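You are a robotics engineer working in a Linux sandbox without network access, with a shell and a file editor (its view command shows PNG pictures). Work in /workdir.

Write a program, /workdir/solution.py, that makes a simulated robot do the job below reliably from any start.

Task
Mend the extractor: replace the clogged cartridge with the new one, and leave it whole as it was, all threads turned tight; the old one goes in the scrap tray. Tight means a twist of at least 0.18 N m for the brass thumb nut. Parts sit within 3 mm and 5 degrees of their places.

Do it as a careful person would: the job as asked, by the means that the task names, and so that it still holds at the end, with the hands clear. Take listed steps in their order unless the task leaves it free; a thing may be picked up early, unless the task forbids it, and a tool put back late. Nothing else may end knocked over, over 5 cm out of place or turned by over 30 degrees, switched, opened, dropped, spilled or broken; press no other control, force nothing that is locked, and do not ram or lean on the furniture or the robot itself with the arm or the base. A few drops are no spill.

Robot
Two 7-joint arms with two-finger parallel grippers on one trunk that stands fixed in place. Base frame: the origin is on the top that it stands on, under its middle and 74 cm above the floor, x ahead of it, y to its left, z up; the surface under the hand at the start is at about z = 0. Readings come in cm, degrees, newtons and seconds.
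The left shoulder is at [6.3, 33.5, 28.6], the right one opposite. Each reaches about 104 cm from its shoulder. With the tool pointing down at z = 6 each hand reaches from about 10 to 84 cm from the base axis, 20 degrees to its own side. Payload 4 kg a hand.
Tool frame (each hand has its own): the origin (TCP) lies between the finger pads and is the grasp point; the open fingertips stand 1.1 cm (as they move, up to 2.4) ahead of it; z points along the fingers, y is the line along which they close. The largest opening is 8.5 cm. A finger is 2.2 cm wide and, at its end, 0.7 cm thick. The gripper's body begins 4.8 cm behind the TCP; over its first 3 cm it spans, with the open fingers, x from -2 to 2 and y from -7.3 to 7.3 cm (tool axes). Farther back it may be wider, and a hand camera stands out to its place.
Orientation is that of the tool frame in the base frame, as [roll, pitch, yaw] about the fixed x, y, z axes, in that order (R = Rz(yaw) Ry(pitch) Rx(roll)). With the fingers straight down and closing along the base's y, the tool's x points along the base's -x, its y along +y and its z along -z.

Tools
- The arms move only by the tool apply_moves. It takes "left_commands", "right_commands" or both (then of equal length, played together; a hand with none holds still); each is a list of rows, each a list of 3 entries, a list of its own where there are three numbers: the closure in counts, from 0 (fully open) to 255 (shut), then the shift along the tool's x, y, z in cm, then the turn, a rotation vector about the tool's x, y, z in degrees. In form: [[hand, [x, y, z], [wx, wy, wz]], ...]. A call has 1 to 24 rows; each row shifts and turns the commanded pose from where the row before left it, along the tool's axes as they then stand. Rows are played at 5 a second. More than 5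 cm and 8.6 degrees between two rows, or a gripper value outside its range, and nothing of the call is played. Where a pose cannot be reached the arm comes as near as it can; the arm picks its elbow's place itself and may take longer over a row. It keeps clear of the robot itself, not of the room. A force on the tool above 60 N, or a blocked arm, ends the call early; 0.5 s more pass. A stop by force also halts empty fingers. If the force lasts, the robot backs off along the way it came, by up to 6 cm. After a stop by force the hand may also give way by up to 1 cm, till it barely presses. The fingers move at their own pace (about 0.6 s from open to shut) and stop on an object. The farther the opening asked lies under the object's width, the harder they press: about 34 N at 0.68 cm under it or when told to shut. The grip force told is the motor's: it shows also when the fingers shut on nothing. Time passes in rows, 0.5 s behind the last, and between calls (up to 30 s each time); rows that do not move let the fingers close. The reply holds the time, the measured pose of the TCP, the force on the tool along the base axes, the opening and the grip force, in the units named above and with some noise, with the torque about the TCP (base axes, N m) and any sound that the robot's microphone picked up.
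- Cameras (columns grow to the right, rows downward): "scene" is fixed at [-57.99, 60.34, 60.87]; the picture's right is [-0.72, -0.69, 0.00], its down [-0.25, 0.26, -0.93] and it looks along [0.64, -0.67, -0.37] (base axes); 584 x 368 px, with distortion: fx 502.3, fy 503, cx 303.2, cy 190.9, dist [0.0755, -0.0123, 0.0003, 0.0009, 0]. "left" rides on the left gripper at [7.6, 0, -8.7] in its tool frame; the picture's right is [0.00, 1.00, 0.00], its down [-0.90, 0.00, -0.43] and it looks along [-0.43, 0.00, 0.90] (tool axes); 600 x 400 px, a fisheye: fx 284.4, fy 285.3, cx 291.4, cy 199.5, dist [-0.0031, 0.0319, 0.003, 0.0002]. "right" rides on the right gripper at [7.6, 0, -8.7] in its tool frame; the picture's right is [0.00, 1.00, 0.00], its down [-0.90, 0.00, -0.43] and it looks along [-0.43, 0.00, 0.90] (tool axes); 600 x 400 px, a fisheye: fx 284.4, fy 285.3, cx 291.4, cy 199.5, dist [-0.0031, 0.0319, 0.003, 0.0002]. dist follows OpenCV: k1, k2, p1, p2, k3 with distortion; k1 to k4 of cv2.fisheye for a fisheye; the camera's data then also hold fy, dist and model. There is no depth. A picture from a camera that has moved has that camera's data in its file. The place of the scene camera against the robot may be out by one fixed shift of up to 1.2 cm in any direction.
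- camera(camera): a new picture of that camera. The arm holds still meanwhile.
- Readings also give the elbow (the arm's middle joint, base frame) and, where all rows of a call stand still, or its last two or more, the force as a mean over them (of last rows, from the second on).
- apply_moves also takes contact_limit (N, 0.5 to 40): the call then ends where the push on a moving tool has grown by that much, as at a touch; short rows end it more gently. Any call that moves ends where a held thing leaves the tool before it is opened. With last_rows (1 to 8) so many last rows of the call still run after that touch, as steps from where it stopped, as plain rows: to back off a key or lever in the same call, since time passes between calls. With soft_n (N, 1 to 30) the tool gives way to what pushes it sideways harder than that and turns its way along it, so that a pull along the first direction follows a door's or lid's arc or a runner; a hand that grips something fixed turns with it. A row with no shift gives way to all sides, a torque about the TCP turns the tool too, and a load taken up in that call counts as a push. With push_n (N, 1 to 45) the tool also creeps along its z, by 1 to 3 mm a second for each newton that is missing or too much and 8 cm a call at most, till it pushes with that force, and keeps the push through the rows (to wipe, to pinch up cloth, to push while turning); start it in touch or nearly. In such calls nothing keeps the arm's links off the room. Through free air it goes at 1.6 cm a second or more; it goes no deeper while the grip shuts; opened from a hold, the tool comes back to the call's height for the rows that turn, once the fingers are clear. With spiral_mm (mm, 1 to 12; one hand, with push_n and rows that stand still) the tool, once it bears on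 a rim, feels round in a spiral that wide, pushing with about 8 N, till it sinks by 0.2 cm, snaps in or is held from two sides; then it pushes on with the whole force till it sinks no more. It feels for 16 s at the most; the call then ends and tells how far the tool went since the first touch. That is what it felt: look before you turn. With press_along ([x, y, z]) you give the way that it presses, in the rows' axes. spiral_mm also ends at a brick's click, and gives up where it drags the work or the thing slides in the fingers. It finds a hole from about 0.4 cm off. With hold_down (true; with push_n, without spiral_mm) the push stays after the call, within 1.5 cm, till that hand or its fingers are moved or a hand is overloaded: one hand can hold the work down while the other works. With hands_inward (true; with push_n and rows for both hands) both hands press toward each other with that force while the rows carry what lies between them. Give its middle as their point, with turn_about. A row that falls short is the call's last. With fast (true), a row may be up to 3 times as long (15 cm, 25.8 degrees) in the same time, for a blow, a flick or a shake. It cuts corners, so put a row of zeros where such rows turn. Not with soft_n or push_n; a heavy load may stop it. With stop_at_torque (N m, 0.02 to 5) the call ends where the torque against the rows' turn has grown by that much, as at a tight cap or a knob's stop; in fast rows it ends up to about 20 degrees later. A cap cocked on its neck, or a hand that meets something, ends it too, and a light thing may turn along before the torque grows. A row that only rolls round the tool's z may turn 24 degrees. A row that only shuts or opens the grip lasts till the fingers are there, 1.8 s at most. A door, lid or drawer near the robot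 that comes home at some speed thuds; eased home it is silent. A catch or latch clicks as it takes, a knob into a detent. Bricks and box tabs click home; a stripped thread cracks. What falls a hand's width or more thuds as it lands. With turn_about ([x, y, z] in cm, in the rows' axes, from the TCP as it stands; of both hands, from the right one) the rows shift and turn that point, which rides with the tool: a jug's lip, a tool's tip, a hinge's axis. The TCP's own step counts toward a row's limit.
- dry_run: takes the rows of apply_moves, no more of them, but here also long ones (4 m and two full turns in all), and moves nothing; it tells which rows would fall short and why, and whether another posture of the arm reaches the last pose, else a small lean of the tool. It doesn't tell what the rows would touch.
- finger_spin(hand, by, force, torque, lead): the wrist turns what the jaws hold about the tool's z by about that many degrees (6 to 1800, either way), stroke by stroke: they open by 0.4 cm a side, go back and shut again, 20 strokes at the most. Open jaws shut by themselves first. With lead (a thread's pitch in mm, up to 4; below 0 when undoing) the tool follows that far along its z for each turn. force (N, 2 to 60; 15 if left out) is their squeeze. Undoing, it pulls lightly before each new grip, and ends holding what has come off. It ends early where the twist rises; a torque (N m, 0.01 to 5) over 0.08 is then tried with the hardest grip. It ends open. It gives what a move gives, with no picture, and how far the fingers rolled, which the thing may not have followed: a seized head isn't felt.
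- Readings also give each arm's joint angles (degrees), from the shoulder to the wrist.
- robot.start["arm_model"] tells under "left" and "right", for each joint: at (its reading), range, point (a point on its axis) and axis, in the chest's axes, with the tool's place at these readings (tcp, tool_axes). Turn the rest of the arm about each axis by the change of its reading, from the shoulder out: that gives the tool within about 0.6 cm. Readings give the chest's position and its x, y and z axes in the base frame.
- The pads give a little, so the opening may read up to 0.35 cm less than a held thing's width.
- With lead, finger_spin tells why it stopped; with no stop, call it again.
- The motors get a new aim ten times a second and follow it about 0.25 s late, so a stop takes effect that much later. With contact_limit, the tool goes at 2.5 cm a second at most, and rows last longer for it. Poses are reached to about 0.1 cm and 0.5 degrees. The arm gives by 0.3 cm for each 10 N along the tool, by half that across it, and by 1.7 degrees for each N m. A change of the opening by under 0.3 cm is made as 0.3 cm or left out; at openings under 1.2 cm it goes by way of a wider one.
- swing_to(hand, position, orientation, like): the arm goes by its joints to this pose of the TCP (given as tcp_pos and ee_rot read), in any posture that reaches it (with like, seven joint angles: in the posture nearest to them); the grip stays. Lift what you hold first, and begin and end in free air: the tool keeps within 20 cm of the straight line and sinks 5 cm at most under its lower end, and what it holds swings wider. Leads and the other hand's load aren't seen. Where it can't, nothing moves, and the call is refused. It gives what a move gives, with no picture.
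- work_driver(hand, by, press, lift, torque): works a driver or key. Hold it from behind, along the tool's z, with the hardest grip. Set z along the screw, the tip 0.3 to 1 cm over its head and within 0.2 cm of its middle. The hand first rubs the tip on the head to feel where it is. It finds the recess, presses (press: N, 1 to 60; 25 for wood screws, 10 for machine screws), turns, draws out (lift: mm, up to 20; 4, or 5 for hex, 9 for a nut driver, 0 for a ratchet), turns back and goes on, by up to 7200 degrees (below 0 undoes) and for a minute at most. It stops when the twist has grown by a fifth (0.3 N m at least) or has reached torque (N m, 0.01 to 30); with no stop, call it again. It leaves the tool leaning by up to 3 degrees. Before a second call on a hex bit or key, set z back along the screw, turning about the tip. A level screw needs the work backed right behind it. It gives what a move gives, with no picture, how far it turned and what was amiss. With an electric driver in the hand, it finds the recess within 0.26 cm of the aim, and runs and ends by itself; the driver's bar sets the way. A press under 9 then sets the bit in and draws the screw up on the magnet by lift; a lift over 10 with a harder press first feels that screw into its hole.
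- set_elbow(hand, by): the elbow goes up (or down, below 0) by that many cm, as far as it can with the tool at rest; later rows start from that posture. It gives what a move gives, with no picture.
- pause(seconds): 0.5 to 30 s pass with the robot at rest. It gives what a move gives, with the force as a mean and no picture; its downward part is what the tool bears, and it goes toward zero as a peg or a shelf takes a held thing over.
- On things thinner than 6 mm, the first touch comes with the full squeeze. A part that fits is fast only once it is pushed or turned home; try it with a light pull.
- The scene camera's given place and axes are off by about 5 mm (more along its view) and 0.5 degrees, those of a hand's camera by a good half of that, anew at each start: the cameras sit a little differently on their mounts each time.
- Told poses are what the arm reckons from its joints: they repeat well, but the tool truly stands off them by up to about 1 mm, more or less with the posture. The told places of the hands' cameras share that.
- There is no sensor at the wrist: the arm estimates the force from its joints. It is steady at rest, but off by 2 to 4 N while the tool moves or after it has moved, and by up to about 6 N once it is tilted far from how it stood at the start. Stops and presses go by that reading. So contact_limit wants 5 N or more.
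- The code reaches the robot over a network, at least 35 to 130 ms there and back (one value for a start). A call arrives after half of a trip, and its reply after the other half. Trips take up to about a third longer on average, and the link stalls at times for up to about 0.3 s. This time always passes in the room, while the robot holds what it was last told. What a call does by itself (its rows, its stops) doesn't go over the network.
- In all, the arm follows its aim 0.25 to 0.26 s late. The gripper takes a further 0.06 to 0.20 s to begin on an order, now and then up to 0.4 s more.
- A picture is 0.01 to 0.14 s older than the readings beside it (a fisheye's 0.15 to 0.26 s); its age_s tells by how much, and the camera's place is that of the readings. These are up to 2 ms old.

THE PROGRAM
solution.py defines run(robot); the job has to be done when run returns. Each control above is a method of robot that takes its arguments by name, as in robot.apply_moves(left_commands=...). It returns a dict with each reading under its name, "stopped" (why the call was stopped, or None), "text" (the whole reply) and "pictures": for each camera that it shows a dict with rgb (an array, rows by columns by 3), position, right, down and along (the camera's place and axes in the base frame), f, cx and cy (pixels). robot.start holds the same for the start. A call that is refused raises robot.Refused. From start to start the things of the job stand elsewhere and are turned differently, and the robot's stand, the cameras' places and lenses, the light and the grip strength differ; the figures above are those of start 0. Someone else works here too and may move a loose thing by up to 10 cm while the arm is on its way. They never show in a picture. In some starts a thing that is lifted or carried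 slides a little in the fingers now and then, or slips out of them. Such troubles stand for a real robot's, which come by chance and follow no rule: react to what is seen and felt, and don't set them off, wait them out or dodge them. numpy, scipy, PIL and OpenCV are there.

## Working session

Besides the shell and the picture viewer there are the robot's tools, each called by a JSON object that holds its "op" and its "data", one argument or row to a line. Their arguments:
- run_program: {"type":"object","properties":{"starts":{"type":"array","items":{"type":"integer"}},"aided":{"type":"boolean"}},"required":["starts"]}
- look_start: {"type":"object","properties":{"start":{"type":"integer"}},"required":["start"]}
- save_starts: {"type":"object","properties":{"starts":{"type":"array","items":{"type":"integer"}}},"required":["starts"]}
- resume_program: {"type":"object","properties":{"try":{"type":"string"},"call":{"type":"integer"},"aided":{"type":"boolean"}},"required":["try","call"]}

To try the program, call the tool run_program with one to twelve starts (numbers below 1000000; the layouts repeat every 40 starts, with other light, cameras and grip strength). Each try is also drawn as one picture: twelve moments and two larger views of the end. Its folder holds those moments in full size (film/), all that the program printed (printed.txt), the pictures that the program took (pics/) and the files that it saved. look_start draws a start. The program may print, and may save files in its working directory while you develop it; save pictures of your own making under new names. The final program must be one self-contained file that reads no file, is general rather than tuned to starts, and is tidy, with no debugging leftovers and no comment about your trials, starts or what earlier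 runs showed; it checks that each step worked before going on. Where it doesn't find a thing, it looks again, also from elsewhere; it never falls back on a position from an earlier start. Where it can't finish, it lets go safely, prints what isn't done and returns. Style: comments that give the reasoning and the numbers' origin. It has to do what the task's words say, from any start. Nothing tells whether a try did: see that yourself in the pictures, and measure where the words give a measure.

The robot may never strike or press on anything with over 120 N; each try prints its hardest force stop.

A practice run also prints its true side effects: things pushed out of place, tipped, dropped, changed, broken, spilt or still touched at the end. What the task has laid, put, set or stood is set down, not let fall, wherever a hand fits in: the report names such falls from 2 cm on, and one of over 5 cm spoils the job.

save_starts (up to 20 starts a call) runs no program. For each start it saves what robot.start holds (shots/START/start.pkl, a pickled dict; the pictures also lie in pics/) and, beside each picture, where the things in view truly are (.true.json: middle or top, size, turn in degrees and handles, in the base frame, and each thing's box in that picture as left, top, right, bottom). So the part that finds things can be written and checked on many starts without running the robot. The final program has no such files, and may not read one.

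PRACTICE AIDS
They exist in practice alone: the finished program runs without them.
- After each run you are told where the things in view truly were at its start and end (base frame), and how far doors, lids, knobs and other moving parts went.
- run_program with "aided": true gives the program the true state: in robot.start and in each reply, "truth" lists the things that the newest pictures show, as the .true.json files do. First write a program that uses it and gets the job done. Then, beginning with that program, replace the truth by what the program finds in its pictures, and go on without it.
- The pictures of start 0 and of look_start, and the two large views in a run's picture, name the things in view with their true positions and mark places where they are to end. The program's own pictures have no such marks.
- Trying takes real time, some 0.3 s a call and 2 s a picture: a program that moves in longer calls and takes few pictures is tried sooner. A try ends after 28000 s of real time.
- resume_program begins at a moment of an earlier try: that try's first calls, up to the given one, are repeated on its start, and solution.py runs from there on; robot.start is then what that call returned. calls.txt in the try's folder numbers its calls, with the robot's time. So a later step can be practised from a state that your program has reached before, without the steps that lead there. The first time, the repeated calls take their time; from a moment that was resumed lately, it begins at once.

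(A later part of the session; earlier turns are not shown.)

```bash
cd /workdir; cat dev/src/c_vision.py dev/src/e_table.py dev/hooks.py
```

```text
# ------------------------------------------------------------------------------ vision

def colour_maps(rgb):
    """How much each pixel looks like each of COLOURS (0 to 1), and the table's own colour.

    Light and colour cast vary, so a pixel is judged against the table, the commonest
    brown of the picture, by the logarithms of red/green, blue/green and brightness.
    On that scale grey lies at (-0.26, 0.38), green at (-0.75, -0.05), blue at (-0.6, 0.9),
    red at (0.8, 0.3), brass at (-0.05, -0.5) and the clogged bed at (-0.14, 0.12).
    """
    smooth = cv2.GaussianBlur(rgb, (0, 0), 0.7) + 6     # + 6 calms the grain of dark pixels
    logs = np.log(np.dstack([smooth[..., 0] / smooth[..., 1], smooth[..., 2] / smooth[..., 1],
                             smooth.mean(2)]))
    red, blue, light = logs.reshape(-1, 3).T
    counts, reds, blues = np.histogram2d(red[light > 4], blue[light > 4],
                                         [np.arange(0.14, 0.46, 0.02), np.arange(-0.66, -0.24, 0.02)])
    i, j = np.unravel_index(ndimage.gaussian_filter(counts, 1).argmax(), counts.shape)
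    on_table = (abs(red - reds[i]) < 0.06) & (abs(blue - blues[j]) < 0.09) & (light > 4)
    if not on_table.any():
        on_table = light >= np.median(light)
    logs -= np.median(logs.reshape(-1, 3)[on_table], axis=0)
    red, blue, light = np.moveaxis(logs, 2, 0)
    grey = ramp(blue, 0.15, 0.28) * ramp(blue, 0.65, 0.52) * ramp(abs(red + 0.27), 0.22, 0.1)
    # Brass that mirrors a lamp turns pale, but stays yellower than white.
    gleam = ramp(light, 0.4, 0.55) * ramp(red + blue, 0.07, 0)
    wide_red, wide_blue, wide_light = np.moveaxis(cv2.GaussianBlur(logs, (0, 0), 1.5), 2, 0)
    speckle = cv2.medianBlur(abs(light - wide_light), 5)
    maps = {
        'table': (ramp(abs(blue + 1.4 * red), 0.22, 0.12) * ramp(red, -0.15, -0.09)
                  * ramp(red, 0.28, 0.18) * ramp(light, 0.6, 0.45)),
        'black': grey * ramp(light, 0.1, -0.1),
        'white': grey * ramp(light, -0.2, 0.05),
        'green': ramp(red, -0.36, -0.52) * ramp(blue, 0.45, 0.3),
        'blue': ramp(blue, 0.52, 0.7),
        'red': ramp(red, 0.3, 0.5),
        'brass': np.maximum(ramp(red + blue, -0.12, -0.28) * ramp(red, -0.48, -0.38), gleam),
        'olive': (ramp(abs(wide_red + 0.145), 0.085, 0.05) * ramp(abs(wide_blue - 0.1), 0.2, 0.12)
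                  * ramp(cv2.GaussianBlur(speckle, (0, 0), 2), 0.008, 0.016))}
    return np.array([maps[name] for name in COLOURS]), np.median(rgb.reshape(-1, 3)[on_table], axis=0)


class View:
    """One picture of a hand's fisheye camera."""

    def __init__(self, picture, hand):
        self.hand = hand
        self.told = np.eye(4)
        self.told[:3] = np.array([picture[key] for key in ('right', 'down', 'along', 'position')]).T
        self.focal = np.array([picture['f'], picture['fy']])
        self.centre = np.array([picture['cx'], picture['cy']])
        self.distortion = np.r_[np.asarray(picture['dist'])[::-1], 1]
        self.rgb = np.asarray(picture['rgb'], np.float32)
        self.clear = self._clear_pixels(hand.opening)
        maps, self.table = colour_maps(self.rgb)
        self.votes = (2 * maps - 1) * self.clear    # from -1 to 1; hidden pixels abstain

    def _clear_pixels(self, opening):
        """The pixels inside the lens's circle that the gripper doesn't cover."""
        rows, columns = self.rgb.shape[:2]
        clear = np.zeros((rows, columns), np.uint8)
        cv2.circle(clear, tuple(int(c) for c in self.centre), int(1.08 * self.focal[0]), 1, -1)
        # The fingers swing on arcs: as they open, their tips draw back from 2.4 to 1.1.
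        gap, tip = opening / 2, 2.4 - 1.3 * (opening / 8.5) ** 2.5
        pad = [(x, y, z) for x in (-1.1, 1.0) for y in (gap, gap + 0.9)
               for z in (tip, tip - 3.9)]
        link = [(x, y, z) for x in (-1.5, 1.2) for y, z in (
            (gap + 0.2, tip - 3.9), (gap + 2.2, tip - 4.3), (6.6, -7.4), (0.3, -8.0))]
        body = mirrored((2.2, 4.0, -6.3), (3.8, 4.0, -9.0))
        from_tool = np.array([[0, 1, 0], [-0.903, 0, -0.43], [-0.43, 0, 0.903]])
        for points, side in itertools.product((pad, link, body), (1, -1)):
            pixels = self._pixels((np.multiply(points, (1, side, 1)) - (7.6, 0, -8.7)) @ from_tool.T)
            cv2.fillConvexPoly(clear, cv2.convexHull(pixels.astype(np.int32)), 0)
        clear[[0, -1]] = clear[:, [0, -1]] = 0
        return cv2.erode(clear, np.ones((5, 5), np.uint8)).astype(np.float32)

    def _pixels(self, points):
        radial = np.hypot(points[..., 0], points[..., 1]) + 1e-9
        angle = np.arctan2(radial, points[..., 2])
        bent = angle * np.polyval(self.distortion, angle * angle)
        return points[..., :2] * (bent / radial)[..., None] * self.focal + self.centre

    @property
    def camera(self):
        return self.told @ self.hand.mount

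    def project(self, points, camera=None):
        camera = self.camera if camera is None else camera
        return self._pixels((points - camera[:3, 3]) @ camera[:3, :3])

    def lookup(self, points):
        """The rows and columns of the pixels that show the points."""
        pixels = np.clip(self.project(points) + 0.5, 0, np.array(self.clear.shape[::-1]) - 1)
        return pixels[..., 1].astype(int), pixels[..., 0].astype(int)

    def contrast(self, name):
        """A picture in which things of that colour are brighter than what is round them."""
        red, green, blue = np.moveaxis(self.rgb, 2, 0)
        light = self.rgb.mean(2)
        if name == 'brass':
            return np.maximum(green * self.table[2] / self.table[1] - blue, 0.5 * green - 0.75 * self.table[1])
        return {'black': -light, 'light': light, 'white': blue, 'green': green - (red + blue) / 2,
                'blue': blue - red, 'red': red - green, 'brown': red - 1.2 * green}[name]

    def hidden(self, points, things):
        """Which points lie behind one of the things, given as (shape, pose)."""
        eye = self.camera[:3, 3]
        behind = np.zeros(points.shape[:-1], bool)
        for shape, where in things:
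            for x, y, radius, top in shape.solids:
                for height in np.linspace(0, top, 1 + int(np.ceil(top / 1.2))):
                    middle = placed(where, np.array([[x, y, height]]))[0]
                    share = (middle[2] - points[..., 2]) / (eye[2] - points[..., 2])
                    crossing = points + share[..., None] * (eye - points)
                    behind |= ((middle[2] > points[..., 2] + 0.6)
                               & (np.linalg.norm(crossing - middle, axis=-1) < radius + 0.25))
        return behind

    def cover(self, shape, where):
        """Leave out the pixels that show this thing."""
        outline = cv2.convexHull(self.project(placed(where, shape.hull * 1.04)).astype(np.int32))
        cv2.fillConvexPoly(self.clear, outline, 0)
        self.votes *= self.clear


def match(shape, views, poses):
    """How well the shape's colours fit at each pose, from -1 to 1. Only the two best
    views count, since something may stand in the way of the others."""
    scores = []
    for batch in np.array_split(poses, 1 + len(poses) // 4000):
        points = placed(batch, shape.points)
        each = [view.votes[(shape.colours,) + view.lookup(points)] @ shape.weights for view in views]
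        scores.append(np.sort(each, axis=0)[-2:].mean(0))
    return np.concatenate(scores)


def climb(shape, views, start, spread, frame=None):
    """The pose round `start` whose colours match best, and its match (cross-entropy search).

    spread: how far to look in each of the six directions of nudges(), about `frame`.
    """
    frame = start if frame is None else frame
    rest = np.linalg.inv(frame) @ start
    spread = np.asarray(spread, float)
    random = np.random.default_rng(0)
    mean, steps = np.zeros(6), random.normal(size=(600, 6)) * spread
    for _ in range(9):
        # A slight pull toward the start settles what the colours leave open.
        doubt = 0.003 * ((steps / (spread + 1e-9)) ** 2).sum(1)
        scores = match(shape, views, frame @ nudges(steps) @ rest) - doubt
        best = steps[np.argsort(scores)[-30:]]
        mean = best.mean(0)
        steps = mean + random.normal(size=(300, 30)) @ (best - mean) * 1.3 / np.sqrt(30)
    found = frame @ nudges(mean) @ rest
    return found, match(shape, views, found[None])[0]


def sweep(shape, views, low, high, z=0.0, count=5):
    """Search a rectangle of the table for the shape lying level at height z.

    Returns up to `count` different finds as (pose, match), the best first.
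    """
    step = np.clip(shape.radius / 6, 0.5, 1.5)
    yaws = np.arange(0, shape.period or 1, 15 if shape.period > 90 else 22.5)
    places = np.mgrid[low[0]:high[0]:step, low[1]:high[1]:step].reshape(2, -1).T
    steps = np.zeros((len(places), len(yaws), 6))
    steps[..., :2], steps[..., 2], steps[..., 5] = places[:, None], z, yaws
    poses = nudges(steps.reshape(-1, 6))
    scores = match(shape, views, poses)
    finds = []
    while len(finds) < count and scores.max() > -1:
        start = poses[scores.argmax()]
        scores[np.linalg.norm(poses[:, :2, 3] - start[:2, 3], axis=1) < shape.radius * 0.7] = -1
        finds.append(climb(shape, views, start, (step, step, 0, 0, 0, 8 if shape.period else 0)))
    return sorted(finds, key=lambda find: -find[1])


def find_edges(shape, view, where, reach, things):
    """Look for the shape's outlines up to `reach` pixels from where they should be.

    Returns the outline points that are in sight (in the shape's frame), the pixel found
    for each, the outline's normal there, and whether an edge was found at all.
    """
    eye = placed(np.linalg.inv(where), view.camera[None, :3, 3])[0]
    offsets = np.arange(-reach - 1, reach + 1.01, 0.25)
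    found = []
    for wall in shape.walls:
        # Where the camera sees the face of a wall, its colour ends at the foot, else at the top.
        facing = ((eye - wall.points) * wall.normals).sum(1) > 0
        local = wall.points + np.outer(np.where(facing, wall.low, wall.high), (0, 0, 1))
        points = placed(where, local)
        pixels = view.project(points)
        along = view.project(placed(where, local + 0.01 * np.cross(wall.normals, (0, 0, 1)))) - pixels
        along /= np.linalg.norm(along, axis=1, keepdims=True)
        across = along[:, ::-1] * (1, -1)
        outward = view.project(placed(where, local + 0.01 * wall.normals)) - pixels
        across *= np.sign((across * outward).sum(1))[:, None]
        lines = pixels[:, None] + offsets[:, None] * across[:, None]

        def read(image, shift=0):
            spots = (lines + shift * along[:, None]).astype(np.float32)
            return cv2.remap(image, spots[..., 0], spots[..., 1], cv2.INTER_LINEAR)

        image = view.contrast(wall.contrast)
        profile = np.mean([read(image, shift) for shift in (-1, 0, 1)], axis=0)
        fall = -ndimage.gaussian_filter1d(profile, 3, axis=1, order=1, mode='nearest') * 4
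        peak = (fall * np.exp(-0.5 * (offsets / (1.2 * reach)) ** 2))[:, 4:-4].argmax(1) + 4
        index = np.arange(len(peak))
        for _ in range(3):      # from the weighted maximum up to the true one
            peak = np.clip(peak + np.sign(fall[index, peak + 1] - fall[index, peak - 1]).astype(int)
                           * (np.maximum(fall[index, peak + 1], fall[index, peak - 1]) > fall[index, peak]),
                           1, len(offsets) - 2)
        before, top, after = (fall[index, peak + k] for k in (-1, 0, 1))
        shift = offsets[peak] + 0.125 * np.clip((after - before) / (2 * top - before - after + 1e-6), -1, 1)
        in_sight = (read(view.clear).min(1) > 0.5) & ~view.hidden(points, things)
        # Grain makes slopes of about 1 grey level a pixel.
        found.append([values[in_sight] for values in (
            local, pixels + shift[:, None] * across, across, (top > 2.0) & (abs(shift) < reach))])
    return [np.concatenate(values) for values in zip(*found)]


def fit(shape, views, start, spread, frame=None, things=(), calibrate=False):
    """Fit the shape's outlines to the edges in the views.

    spread: how far the pose may be from `start`, as in climb(); 0 keeps a direction fixed.
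    things: what may hide a part of the outlines.
    With calibrate, the way the camera sits on its mount is fitted too and kept.
    Returns the pose and the share of the outline in sight that lies on an edge.
    """
    frame = start if frame is None else frame
    rest = np.linalg.inv(frame) @ start
    hand = views[0].hand
    # The told place of a hand's camera is off by about 0.3 cm and 0.3 degrees.
    spread = np.r_[spread, np.full(6, 0.3 if calibrate else 0)]
    free = np.flatnonzero(spread)
    state = np.zeros(12)

    def misses(state, edges):
        where = frame @ nudges(state[:6]) @ rest
        return np.concatenate([
            ((view.project(placed(where, local), view.told @ nudges(state[6:]) if calibrate else None)
              - pixels) * across).sum(1) for view, (local, pixels, across, _) in zip(views, edges)])

    for reach in ((12, 8) if calibrate else ()) + (6, 4, 3, 2, 2):
        edges = [find_edges(shape, view, frame @ nudges(state[:6]) @ rest, reach, things) for view in views]
        seen = np.concatenate([edge[3] for edge in edges])
        if seen.sum() < 8:
            return start, 0.0
        for _ in range(3):
            miss = misses(state, edges)
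            slopes = np.array([(misses(state + 1e-3 * np.eye(12)[k], edges) - miss) / 1e-3 for k in free]).T
            # Robust weights. Neighbouring points err alike, so each counts as good to 1 pixel only.
            weights = seen / (1 + (miss / (0.25 * reach)) ** 2) ** 2
            prior = spread[free] ** -2.0
            state[free] -= np.linalg.solve(slopes.T * weights @ slopes + np.diag(prior),
                                           slopes.T @ (weights * miss) + prior * state[free])
        if calibrate:
            hand.mount = nudges(state[6:])
    return frame @ nudges(state[:6]) @ rest, np.mean(seen & (abs(misses(state, edges)) < 1))


# ------------------------------------------------------------------------------- table

class Thing:
    """Something that the job is about, where it was last seen."""

    def __init__(self, name, shape, seat=None):
        self.name, self.shape = name, shape
        self.seat = seat        # its place in the extractor's frame, for a part
        self.pose = None
        self.sure = True        # False once it has fallen, until it is seen again


class Table:
    """A map of the table: where it is bare, and how high the things on it are."""

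    CELL = 0.5
    LOW, HIGH = np.array([-20.0, -100.0]), np.array([90.0, 100.0])

    def __init__(self, views, things, hands):
        self.cells = np.moveaxis(np.mgrid[self.LOW[0]:self.HIGH[0]:self.CELL,
                                          self.LOW[1]:self.HIGH[1]:self.CELL], 0, 2)
        points = np.dstack([self.cells, np.zeros(self.cells.shape[:2])])
        bare = np.zeros(self.cells.shape[:2], bool)
        for view in views:
            pixels = view.lookup(points)
            seen = view.votes[COLOURS.index('table')][pixels] > 0
            # Brown streaks in pictures and paintings are narrower than 3.5.
            bare |= ndimage.binary_opening(ndimage.median_filter(seen, 3), np.ones((7, 7)))
        # The job's own things are low and are entered where they stand at the time.
        for shape, where in things:
            bare |= self.distance_to(where[:2, 3]) < shape.radius + 2.5
        # Specks of paint and shadows leave holes far smaller than anything that stands there.
        bare = ~ndimage.binary_opening(~bare, np.ones((5, 5)))
        # The robot's mast and the feet of its arms.
        for place in [(1.0, 0.0)] + [hand.shoulder[:2] for hand in hands]:
            bare &= self.distance_to(place) > 5.5
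        self.bare = bare
        self.clearance = ndimage.distance_transform_edt(bare) * self.CELL
        # All else may be tall. The leaflet rises by 2.75 for each cm from its edge; begun
        # 3 cm early, that slope takes in a paint jar too.
        depth = ndimage.distance_transform_edt(~bare) * self.CELL - self.clearance
        self.tall = np.clip(2.75 * (depth + 3), 0, 28)

    def distance_to(self, place):
        return np.linalg.norm(self.cells - place, axis=2)

    def at(self, layer, points):
        index = ((points[..., :2] - self.LOW) / self.CELL + 0.5).astype(int)
        index = np.clip(index, 0, np.array(layer.shape) - 1)
        return layer[index[..., 0], index[..., 1]]

    def heights(self, things, margin):
        """The heights of the things, given as (shape, pose), widened by the margin."""
        layer = np.zeros(self.bare.shape)
        for shape, where in things:
            for x, y, radius, top in shape.solids:
                foot, head = placed(where, np.array([[x, y, 0], [x, y, top]]))
                height = max(foot[2], head[2]) + radius * np.sin(np.radians(tilt(where)))
                inside = self.distance_to((foot + head)[:2] / 2) < radius + margin
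                layer[inside] = np.maximum(layer[inside], height)
        return layer




# ---- dev hooks
import pickle, time as _time, sys as _sys, traceback as _tb, builtins as _b
np.set_printoptions(suppress=True,precision=2,linewidth=220)
_LOG=open('log.txt','w'); _S={'n':0,'truth':[],'views':[],'job':None,'t':0}
def log(*a): _b.print(*a,file=_LOG,flush=True)
def print(*a):
    log('>>>',*a)
    if not str(a[0]).startswith('done'): _b.print('[%d]'%_S['n'],str(a[0])[:110])
def _sh(T): return np.r_[T[:3,3],angles(T)]
_call=Hand.call
def _c(self,tool,**k):
    _S['n']+=1
    try: return _call(self,tool,**k)
    finally:
        r=self.readings; _S['t']=r['time']; rows=k.get(self.name+'_commands',[])
        ex=[l for l in r['text'].split('\n') if not l.startswith(('left_','right_','chest','time')) and 'joints allow' not in l]
        log('  %d %s %s n%d c%d %s t%.0f'%(_S['n'],self.name[0],tool[:5],len(rows),self.closure,[x for x in k if 'comm' not in x and x not in('hand','seconds')] or '',r['time']),_sh(self.frame),'F',self.reading('ft_force'),'Mz',self.reading('wrist_torque')[2],'w',self.opening,self.reading('grasp_force'),'el%.0f'%self.reading('elbow')[2],'q7 %.0f'%self.reading('joint angles')[6],[e[:150] for e in ex] or '')
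Hand.call=_c
class _Proxy:
    def __init__(s,r): s._r=r
    def __getattr__(s,k): return getattr(s._r,k)
    def camera(s,**k):
        r=s._r.camera(**k); _S['n']+=1; _S['truth']=r.get('truth',[]); _S['pic']=r['pictures'][k['camera']]; return r
_look=Hand.look
def _l(self):
    v=_look(self); v.n=_S['n']; j=_S['job']
    _S['views'].append(dict(n=v.n,hand=self.name,opening=self.opening,frame=self.frame,mount=self.mount.copy(),truth=_S['truth'],load=self.load and self.load.name,grasp=self.grasp.copy(),
        poses={t.name:None if t.pose is None else t.pose.copy() for t in j.loose+[j.extractor]},caller=_sys._getframe(1).f_code.co_name))
    log('  %d LOOK %s'%(v.n,self.name)); return v
Hand.look=_l
def _truth(name,T,shape):
    key={'first nut':'nut','second nut':'nut','old cartridge':'clogged','new cartridge':'new','scrap tray':'tray'}.get(name,name)
    c=[t for t in _S['truth'] if (key in t['name'] or (key=='clogged' and 'old' in t['name'])) and 'centre' in t]
    if not c: return ''
    mid=placed(T,np.array([[0,0,max(s[3] for s in shape.solids)/2]]))[0]
    t=min(c,key=lambda t:np.linalg.norm(t['centre']-mid))
    return 'TRUE %s y%s t%s ERR %s'%(t['centre'],t['yaw'],t['tilt'],mid-t['centre'])
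_names={id(v):k for k,v in list(globals().items()) if isinstance(v,Shape)}
_fit=fit
def fit(shape,views,start,spread,*a,**k):
    T,q=_fit(shape,views,start,spread,*a,**k); log('    fit',_names[id(shape)],_sys._getframe(1).f_code.co_name,_sh(T),'share %.2f'%q,'moved',_sh(T)-_sh(start),('mount %s'%_sh(views[0].hand.mount)) if k.get('calibrate') else ''); return T,q
_climb=climb
def climb(shape,views,start,*a,**k):
    T,q=_climb(shape,views,start,*a,**k); c=_sys._getframe(1).f_code.co_name
    if c!='sweep' or _sys._getframe(2).f_code.co_name in('survey','put_in_tray'): log('    climb',_names[id(shape)],c,_sh(T),'score %.2f'%q)
    return T,q
def _wrap(name):
    f=getattr(Job,name)
    def g(self,*a,**k):
        d=[getattr(x,'name',x) for x in a if not isinstance(x,(np.ndarray,View,list))]
        if name not in('confirm','inspect_load','choose_grasp'): log('#',name,*d)
        r=f(self,*a,**k)
        if name in('locate','confirm'): log('   =',name,a[0].name,_sh(a[0].pose),r,_truth(a[0].name,a[0].pose,a[0].shape))
        if name=='inspect_load': h=self.hand; log('   = load',h.load.name,'G',_sh(h.grasp),'P',_sh(h.frame@h.grasp),_truth(h.load.name,h.frame@h.grasp,h.load.shape))
        if name=='choose_grasp': log('   = grasp',r[0].name,np.round(r[1:],1))
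        if name=='tighten': log('   = twist',r)
        if name=='survey':
            im=np.dstack([self.table.tall*8,self.table.bare*120+np.minimum(self.table.clearance*8,130),np.zeros_like(self.table.tall)]); cv2.imwrite('map.png',im.astype(np.uint8)[::-1,::-1]); pickle.dump(self.table.bare,open('bare.pkl','wb'))
        return r
    setattr(Job,name,g)
for _n in 'survey bring locate confirm inspect_load choose_grasp pick_up put_aside put_in_tray insert unscrew screw_on tighten let_go rest set_down'.split(): _wrap(_n)
_init=Job.__init__
def _i(self,robot): _init(self,robot); _S['job']=self
Job.__init__=_i
_run=run
def run(robot):
    t=_time.process_time()
    try: _run(_Proxy(robot))
    except Exception: log(_tb.format_exc()); _b.print(_tb.format_exc()[-600:])
    finally: pickle.dump(_S['views'],open('views.pkl','wb')); _b.print('cpu %.0f'%(_time.process_time()-t))
```

```bash
cd /workdir; sed -n 278,324p dev/src/f_job.py
```

```text
        if tilt(part.pose) < (10 if part.shape is NUT else 2) and part.pose[2, 3] < 0.2:
            level = pose(part.pose[:3, 3] * (1, 1, 0), angles(part.pose)[0])
            part.pose, _ = fit(part.shape, views, level, (0.5, 0.5, 0, 0, 0, turn), things=things)

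    def inspect_load(self):
        """See how the part sits in the fingers, for it may have slid; returns the view.
        The pads leave it free to shift between them and to swivel about their axis."""
        hand, part = self.hand, self.hand.load
        view = hand.look()
        if tilt(hand.grasp) > 60:
            return view
        pivot = hand.frame @ pose((0, 0, -HOLD_AHEAD))
        turn = 3 if part.shape.period else 0
        spread = (0.25, 0.03, 0.15, 0, 4, 0) if part.shape is NUT else (0.4, 0.05, 0.4, 0.5, 6, turn)
        where = hand.frame @ hand.grasp
        found, share = fit(part.shape, [view], where, spread, pivot)
        if share < 0.8:
            where, _ = climb(part.shape, [view], where, np.multiply(spread, 1.5), pivot)
            found, share = max((found, share), fit(part.shape, [view], where, spread, pivot), key=lambda f: f[1])
        if share < 0.4:
            raise Mishap(f'the {part.name} sits askew in the fingers')
        hand.grasp = np.linalg.inv(hand.frame) @ found
        return view

    # Choosing hands and poses

    def delivery(self, hand, shape, grasp, target):
        """The easiest pose of the hand that has its load at the target, as (strain, pose)."""
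        plain = target @ np.linalg.inv(grasp)
        facing = hand.bearing(target[:3, 3]) - angles(plain)[0]
        turns = np.arange(0, 360, shape.period) if shape.period else [facing]
        frames = [target @ pose(yaw=turn) @ np.linalg.inv(grasp) for turn in turns]
        return min(((max(hand.strain(frame), hand.strain(lifted(frame, 5))) if tilt(frame) < 20 else np.inf, frame)
                    for frame in frames), key=lambda option: option[0])

    def grasp_frame(self, part, turn, lean):
        """The hand's pose on the part; `turn` is its yaw against the part's own direction."""
        axis = part.pose[:3, 2]
        if tilt(part.pose) > 6:     # the pads must stand parallel to its axis
            yaw = np.degrees(np.arctan2(axis[1], axis[0]))
        else:
            yaw = angles(part.pose)[0] + 90 if part.shape.period else 0
        return hand_frame(hold_point(part.shape, part.pose), yaw + turn, lean)

    def choose_grasp(self, part, goal):
        """The best (hand, turn, lean). Leaning the hand about the line of its pads brings
        the wrist into reach and keeps the grip square; it has to suit both ends of the way."""
```

```bash
cd /workdir; grep -n "^#\|>>>\|   = " runs/015_start17/log.txt | cut -c1-200; echo; awk '/# unscrew/{f=1} f' runs/015_start17/log.txt | head -30 | cut -c1-220; echo ...; tail -60 runs/015_start17/log.txt | cut -c1-200 | head -45
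```

```text
1:# survey
4:# rest left
10:# rest right
22:# rest left
31:# rest right
49:>>> done: find the things
50:# bring first nut on the table
51:   = grasp right [-3.7  0. ]
70:# locate first nut
78:   = confirm first nut [ 29.93 -34.32   6.2  -90.18   0.     0.  ] True TRUE [30.0, -34.2, 7.0] y-90.0 t0 ERR [-0.07 -0.12 -0.05]
79:   = locate first nut [ 29.93 -34.32   6.2  -90.18   0.     0.  ] None TRUE [30.0, -34.2, 7.0] y-90.0 t0 ERR [-0.07 -0.12 -0.05]
80:   = grasp right [-3.1  2. ]
81:# pick_up first nut -3.146923103892588 2
90:# unscrew first nut 2
293:>>> Stopped: the first nut doesn't come off. Not done: put the first nut on the table; put the second nut on the table; put the grille on the table; put the prefilter on the table; put the old car
294:# let_go
297:# rest right

# unscrew first nut 2
  57 r apply n1 c150  t71 [ 30.01 -34.32   8.9   -3.3    1.9    0.1 ] F [-0.9, 1.5, 1.6] Mz 0.01 w 3.52 0.1 el69 q7 3 
  58 r apply n6 c150  t72 [ 30.01 -34.35   8.93 -48.1    2.1    0.1 ] F [0.8, 0.8, 3.3] Mz -0.08 w 3.52 0.1 el69 q7 -28 
  59 r apply n1 c255  t74 [ 30.05 -34.31   8.94 -48.     2.1    0.2 ] F [2.1, 2.8, 3.4] Mz 0.01 w 2.65 38.7 el69 q7 -28 
  60 r apply n12 c255  t76 [ 30.06 -34.17   8.96  42.2    2.1    0.  ] F [0.2, 7.1, 2.1] Mz -0.01 w 2.65 38.3 el69 q7 34 
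  61 r apply n1 c150  t78 [ 30.06 -34.17   8.96  42.1    2.1    0.  ] F [-0.4, 1.8, 1.3] Mz 0.01 w 3.56 0.0 el69 q7 34 
  62 r apply n12 c150  t81 [ 29.99 -34.47   8.94 -48.5    1.8   -0.1 ] F [-1.6, 3.2, 2.3] Mz -0.17 w 3.52 0.0 el69 q7 -30 
  63 r apply n1 c255  t82 [ 30.1  -34.38   9.   -48.4    1.7   -0.  ] F [0.7, 5.6, 2.0] Mz 0.08 w 2.65 38.6 el69 q7 -30 
  64 r apply n12 c255  t85 [ 30.13 -34.08   9.01  42.1    1.8    0.  ] F [0.9, 6.5, 2.8] Mz 0.03 w 2.65 38.7 el69 q7 34 
  65 r apply n1 c150  t86 [ 30.13 -34.08   9.01  42.1    1.8    0.  ] F [-1.5, -0.7, 2.8] Mz 0.06 w 3.56 0.1 el69 q7 34 
  66 r apply n12 c150  t89 [ 29.82 -34.61   8.97 -48.2    2.2   -0.1 ] F [-0.7, 1.1, 2.3] Mz -0.08 w 3.52 0.1 el69 q7 -29 
  67 r apply n1 c255  t90 [ 30.12 -34.38   9.03 -48.     2.1    0.3 ] F [4.6, 8.8, 1.3] Mz 0.12 w 2.65 38.9 el69 q7 -29 
  68 r apply n12 c255  t93 [ 30.15 -34.08   9.05  41.8    1.9   -0.1 ] F [4.0, 12.4, 4.5] Mz -0.03 w 2.65 38.9 el69 q7 34 
  69 r apply n1 c150  t95 [ 30.15 -34.07   9.05  41.8    1.9   -0.1 ] F [-0.7, 0.7, 2.8] Mz 0.01 w 3.56 0.1 el69 q7 34 
  70 r apply n12 c150  t98 [ 29.69 -34.71   9.   -48.1    1.9   -0.5 ] F [-0.3, 3.2, 1.1] Mz 0.14 w 3.56 1.7 el69 q7 -30 
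  71 r apply n1 c255  t99 [ 30.12 -34.38   9.1  -48.1    1.7   -0.2 ] F [6.8, 14.3, 0.8] Mz -0.07 w 2.48 39.0 el69 q7 -31 
  72 r apply n12 c255  t102 [ 30.13 -34.09   9.11  41.9    1.7    0.2 ] F [6.5, 17.3, 6.2] Mz 0.15 w 2.44 39.2 el69 q7 35 
  73 r apply n1 c150  t103 [ 30.13 -34.09   9.1   41.9    1.7    0.3 ] F [-0.2, 1.6, 2.2] Mz 0.15 w 3.47 0.0 el69 q7 34 
  74 r apply n12 c150  t106 [ 29.64 -34.68   8.79 -48.2    2.    -0.2 ] F [1.7, 6.9, 0.9] Mz -0.06 w 3.56 3.9 el69 q7 -29 
  75 r apply n1 c255  t107 [ 30.04 -34.3    8.9  -48.1    1.8    0.2 ] F [10.1, 18.0, 2.0] Mz -0.07 w 2.48 38.5 el69 q7 -30 
  76 r apply n12 c255  t110 [ 30.07 -34.14   8.93  42.3    1.8    0.2 ] F [7.4, 22.1, 1.1] Mz 0.03 w 2.44 38.6 el69 q7 35 
  77 r apply n1 c150  t112 [ 30.08 -34.13   8.93  42.1    1.8    0.2 ] F [-1.9, 1.7, 2.8] Mz 0.06 w 3.56 0.0 el69 q7 34 
  78 r apply n12 c150  t115 [ 29.66 -34.74   9.21 -48.2    2.    -0.7 ] F [4.4, 9.2, -0.1] Mz 0.02 w 3.68 4.8 el69 q7 -31 
  79 r apply n1 c255  t116 [ 30.12 -34.36   9.32 -48.     1.9    0.  ] F [10.1, 21.6, 1.8] Mz 0.01 w 2.48 39.1 el69 q7 -31 
  80 r apply n12 c255  t119 [ 29.96 -34.26   9.26  41.6    1.8    0.1 ] F [6.7, 21.8, 7.4] Mz 0.05 w 2.44 38.8 el69 q7 34 
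  81 r apply n1 c150  t120 [ 29.95 -34.27   9.26  41.4    1.8    0.1 ] F [-1.6, 1.7, 2.8] Mz 0.06 w 3.47 0.1 el69 q7 34 
  82 r apply n12 c150  t123 [ 29.59 -34.67   8.8  -47.6    2.4   -0.8 ] F [5.5, 12.6, 2.1] Mz -0.03 w 3.63 5.8 el69 q7 -30 
  83 r apply n1 c255  t124 [ 30.04 -34.29   8.87 -47.2    1.8   -0.2 ] F [10.3, 26.6, 1.1] Mz -0.08 w 2.48 39.2 el69 q7 -30 
  84 r apply n12 c255  t127 [ 30.06 -34.18   8.91  41.6    2.     0.1 ] F [7.4, 24.4, 1.5] Mz 0.0 w 2.44 38.8 el69 q7 34 
  85 r apply n1 c150  t128 [ 30.07 -34.17   8.91  41.4    2.     0.1 ] F [-2.3, 1.2, 4.5] Mz 0.07 w 3.56 0.1 el69 q7 33 
...
  206 r apply n12 c150  t357 [ 29.68 -34.73   9.59 -48.2    1.9   -0.7 ] F [3.8, 8.8, 1.3] Mz -0.01 w 3.56 3.6 el69 q7 -33 
  207 r apply n1 c255  t358 [ 30.09 -34.36   9.66 -48.1    1.8   -0.2 ] F [11.9, 19.5, 0.4] Mz 0.01 w 2.48 38.7 el69 q7 -33 
  208 r apply n12 c255  t361 [ 30.08 -34.17   9.67  42.2    1.2    0.2 ] F [7.5, 22.0, 3.7] Mz 0.04 w 2.44 39.0 el69 q7 36 
  209 r apply n2 c255  t362 [ 30.02 -34.21   9.71  42.2    1.3    0.2 ] F [7.8, 20.3, -4.5] Mz -0.02 w 2.44 38.7 el69 q7 36 
  210 r apply n1 c255  t363 [ 30.02 -34.21   9.71  42.1    1.3    0.2 ] F [7.0, 17.5, 3.8] Mz 0.0 w 2.44 38.5 el69 q7 36 
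  211 r apply n1 c150  t364 [ 30.03 -34.21   9.71  42.     1.3    0.2 ] F [0.2, 0.8, 0.6] Mz 0.01 w 3.47 0.0 el69 q7 36 
  212 r apply n12 c150  t367 [ 29.6  -34.69   9.36 -47.8    2.1   -0.8 ] F [3.5, 10.0, 2.3] Mz -0.02 w 3.61 5.3 el69 q7 -32 
  213 r apply n1 c255  t368 [ 30.13 -34.38   9.47 -48.2    2.    -0.1 ] F [11.9, 19.9, 1.4] Mz -0.2 w 2.44 39.2 el69 q7 -32 
  214 r apply n12 c255  t371 [ 30.01 -34.19   9.53  41.9    1.9   -0.1 ] F [9.2, 18.6, 0.1] Mz -0.09 w 2.44 38.7 el69 q7 34 
  215 r apply n2 c255  t372 [ 29.9  -34.29   9.61  41.9    2.1   -0.1 ] F [9.8, 15.4, -6.1] Mz 0.0 w 2.44 38.2 el69 q7 34 
  216 r apply n1 c255  t373 [ 29.9  -34.3    9.61  41.9    2.1   -0.1 ] F [8.2, 16.5, 1.1] Mz 0.0 w 2.44 39.0 el69 q7 34 
  217 r apply n1 c150  t374 [ 29.91 -34.29   9.6   41.8    2.1   -0.  ] F [-0.6, 0.0, 1.1] Mz -0.17 w 3.47 0.0 el69 q7 34 
  218 r apply n12 c150  t377 [ 29.64 -34.69   9.51 -48.     2.2   -0.7 ] F [5.0, 10.8, 0.2] Mz 0.05 w 3.61 4.2 el69 q7 -32 
  219 r apply n1 c255  t378 [ 30.06 -34.34   9.59 -47.9    2.1   -0.1 ] F [11.3, 19.9, 1.8] Mz -0.01 w 2.48 39.1 el69 q7 -32 
  220 r apply n12 c255  t381 [ 30.07 -34.18   9.6   41.7    1.8   -0.1 ] F [6.3, 19.4, 3.4] Mz 0.04 w 2.44 38.7 el69 q7 34 
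  221 r apply n2 c255  t382 [ 30.05 -34.2    9.61  41.7    1.9   -0.1 ] F [8.7, 16.7, -5.6] Mz 0.02 w 2.44 38.6 el69 q7 34 
  222 r apply n1 c255  t383 [ 30.04 -34.2    9.61  41.7    1.8   -0.1 ] F [7.7, 16.9, 2.8] Mz 0.04 w 2.44 38.3 el69 q7 34 
  223 r apply n1 c150  t384 [ 30.05 -34.2    9.61  41.5    1.8   -0.1 ] F [-0.6, 1.0, 2.4] Mz 0.02 w 3.47 0.0 el69 q7 34 
  224 r apply n12 c150  t388 [ 29.62 -34.68   9.54 -47.7    2.    -0.7 ] F [3.8, 10.4, 1.1] Mz 0.0 w 3.61 5.0 el69 q7 -32 
  225 r apply n1 c255  t389 [ 30.06 -34.34   9.61 -47.5    1.9    0.  ] F [12.1, 23.7, 2.4] Mz -0.02 w 2.48 39.1 el69 q7 -32 
  226 r apply n12 c255  t392 [ 30.01 -34.2    9.62  41.7    1.9    0.1 ] F [8.6, 21.3, 3.7] Mz -0.1 w 2.44 39.2 el69 q7 34 
  227 r apply n2 c255  t393 [ 29.94 -34.28   9.66  41.7    2.     0.3 ] F [9.5, 19.5, -6.0] Mz -0.01 w 2.44 38.5 el69 q7 35 
  228 r apply n1 c255  t394 [ 29.93 -34.28   9.66  41.7    2.     0.2 ] F [9.4, 18.4, 5.0] Mz -0.01 w 2.44 38.7 el69 q7 34 
  229 r apply n1 c150  t395 [ 29.94 -34.28   9.66  41.5    2.     0.2 ] F [0.4, 1.0, 2.0] Mz -0.06 w 3.47 0.1 el69 q7 34 
  230 r apply n12 c150  t398 [ 29.68 -34.71   9.43 -47.8    2.    -0.9 ] F [2.9, 11.6, -0.4] Mz 0.1 w 3.61 5.1 el69 q7 -32 
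  231 r apply n1 c255  t399 [ 30.08 -34.37   9.51 -47.6    1.8   -0.3 ] F [11.8, 19.8, 1.1] Mz 0.17 w 2.48 38.9 el69 q7 -32 
  232 r apply n12 c255  t402 [ 30.03 -34.17   9.53  41.4    1.9    0.2 ] F [8.3, 21.4, 3.6] Mz 0.0 w 2.44 38.4 el69 q7 34 
  233 r apply n2 c255  t403 [ 29.93 -34.3    9.59  41.3    2.2    0.3 ] F [8.5, 19.4, -3.8] Mz 0.02 w 2.44 38.8 el69 q7 34 
  234 r apply n1 c255  t404 [ 29.92 -34.3    9.59  41.3    2.2    0.3 ] F [7.8, 17.6, 3.5] Mz 0.02 w 2.44 38.7 el69 q7 34 
  235 r apply n1 c150  t405 [ 29.93 -34.3    9.59  41.1    2.2    0.3 ] F [0.6, 2.0, 1.9] Mz 0.15 w 3.47 0.0 el69 q7 34 
  236 r apply n12 c150  t408 [ 29.7  -34.72   9.52 -47.7    1.7   -0.5 ] F [3.1, 7.8, -0.8] Mz 0.02 w 3.56 3.7 el69 q7 -32 
  237 r apply n1 c255  t409 [ 30.08 -34.38   9.61 -47.7    1.5    0.  ] F [10.5, 19.8, 2.0] Mz -0.04 w 2.48 38.9 el69 q7 -32 
  238 r apply n12 c255  t412 [ 30.1  -34.13   9.65  41.8    1.6    0.1 ] F [7.6, 19.7, -0.3] Mz 0.0 w 2.44 39.2 el69 q7 35 
  239 r apply n2 c255  t413 [ 30.04 -34.17   9.68  41.7    1.7    0.1 ] F [8.6, 16.8, -7.3] Mz 0.02 w 2.44 39.1 el69 q7 35 
  240 r apply n1 c255  t414 [ 30.04 -34.17   9.68  41.8    1.7    0.1 ] F [7.5, 17.9, 2.9] Mz 0.06 w 2.44 38.9 el69 q7 35 
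  241 r apply n1 c150  t415 [ 30.05 -34.17   9.67  41.6    1.7    0.1 ] F [-0.3, 0.9, 0.9] Mz 0.05 w 3.47 0.0 el69 q7 34 
  242 r apply n12 c150  t418 [ 29.63 -34.65   9.44 -47.9    2.2   -0.6 ] F [2.8, 9.1, 1.1] Mz 0.14 w 3.61 4.3 el69 q7 -32 
  243 r apply n1 c255  t419 [ 30.05 -34.33   9.54 -47.8    2.1    0.  ] F [10.5, 22.4, 2.9] Mz -0.06 w 2.48 38.7 el69 q7 -31 
  244 r apply n12 c255  t422 [ 30.03 -34.21   9.56  42.1    1.9    0.  ] F [8.7, 20.8, -0.9] Mz 0.05 w 2.44 38.6 el69 q7 34 
  245 r apply n2 c255  t423 [ 29.96 -34.26   9.62  42.1    2.1    0.1 ] F [9.5, 17.1, -10.1] Mz -0.12 w 2.44 38.0 el69 q7 34 
  246 r apply n1 c255  t424 [ 29.96 -34.27   9.62  42.1    2.1    0.2 ] F [7.7, 17.6, 0.4] Mz -0.12 w 2.44 38.7 el69 q7 34 
  247 r apply n1 c150  t425 [ 29.96 -34.26   9.61  41.9    2.1    0.2 ] F [0.7, 0.3, -0.8] Mz 0.06 w 3.47 0.0 el69 q7 34 
  248 r apply n12 c150  t428 [ 29.7  -34.72   9.51 -48.1    1.9   -0.8 ] F [3.4, 9.5, 1.8] Mz 0.16 w 3.56 3.6 el69 q7 -33 
  249 r apply n1 c255  t430 [ 30.22 -34.49   9.65 -48.1    1.6   -0.2 ] F [10.7, 18.2, 3.1] Mz 0.03 w 2.44 38.3 el69 q7 -33 
  250 r apply n12 c255  t432 [ 30.07 -34.16   9.63  42.     1.4    0.  ] F [10.3, 17.7, 5.4] Mz -0.03 w 2.44 38.5 el69 q7 35 
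```

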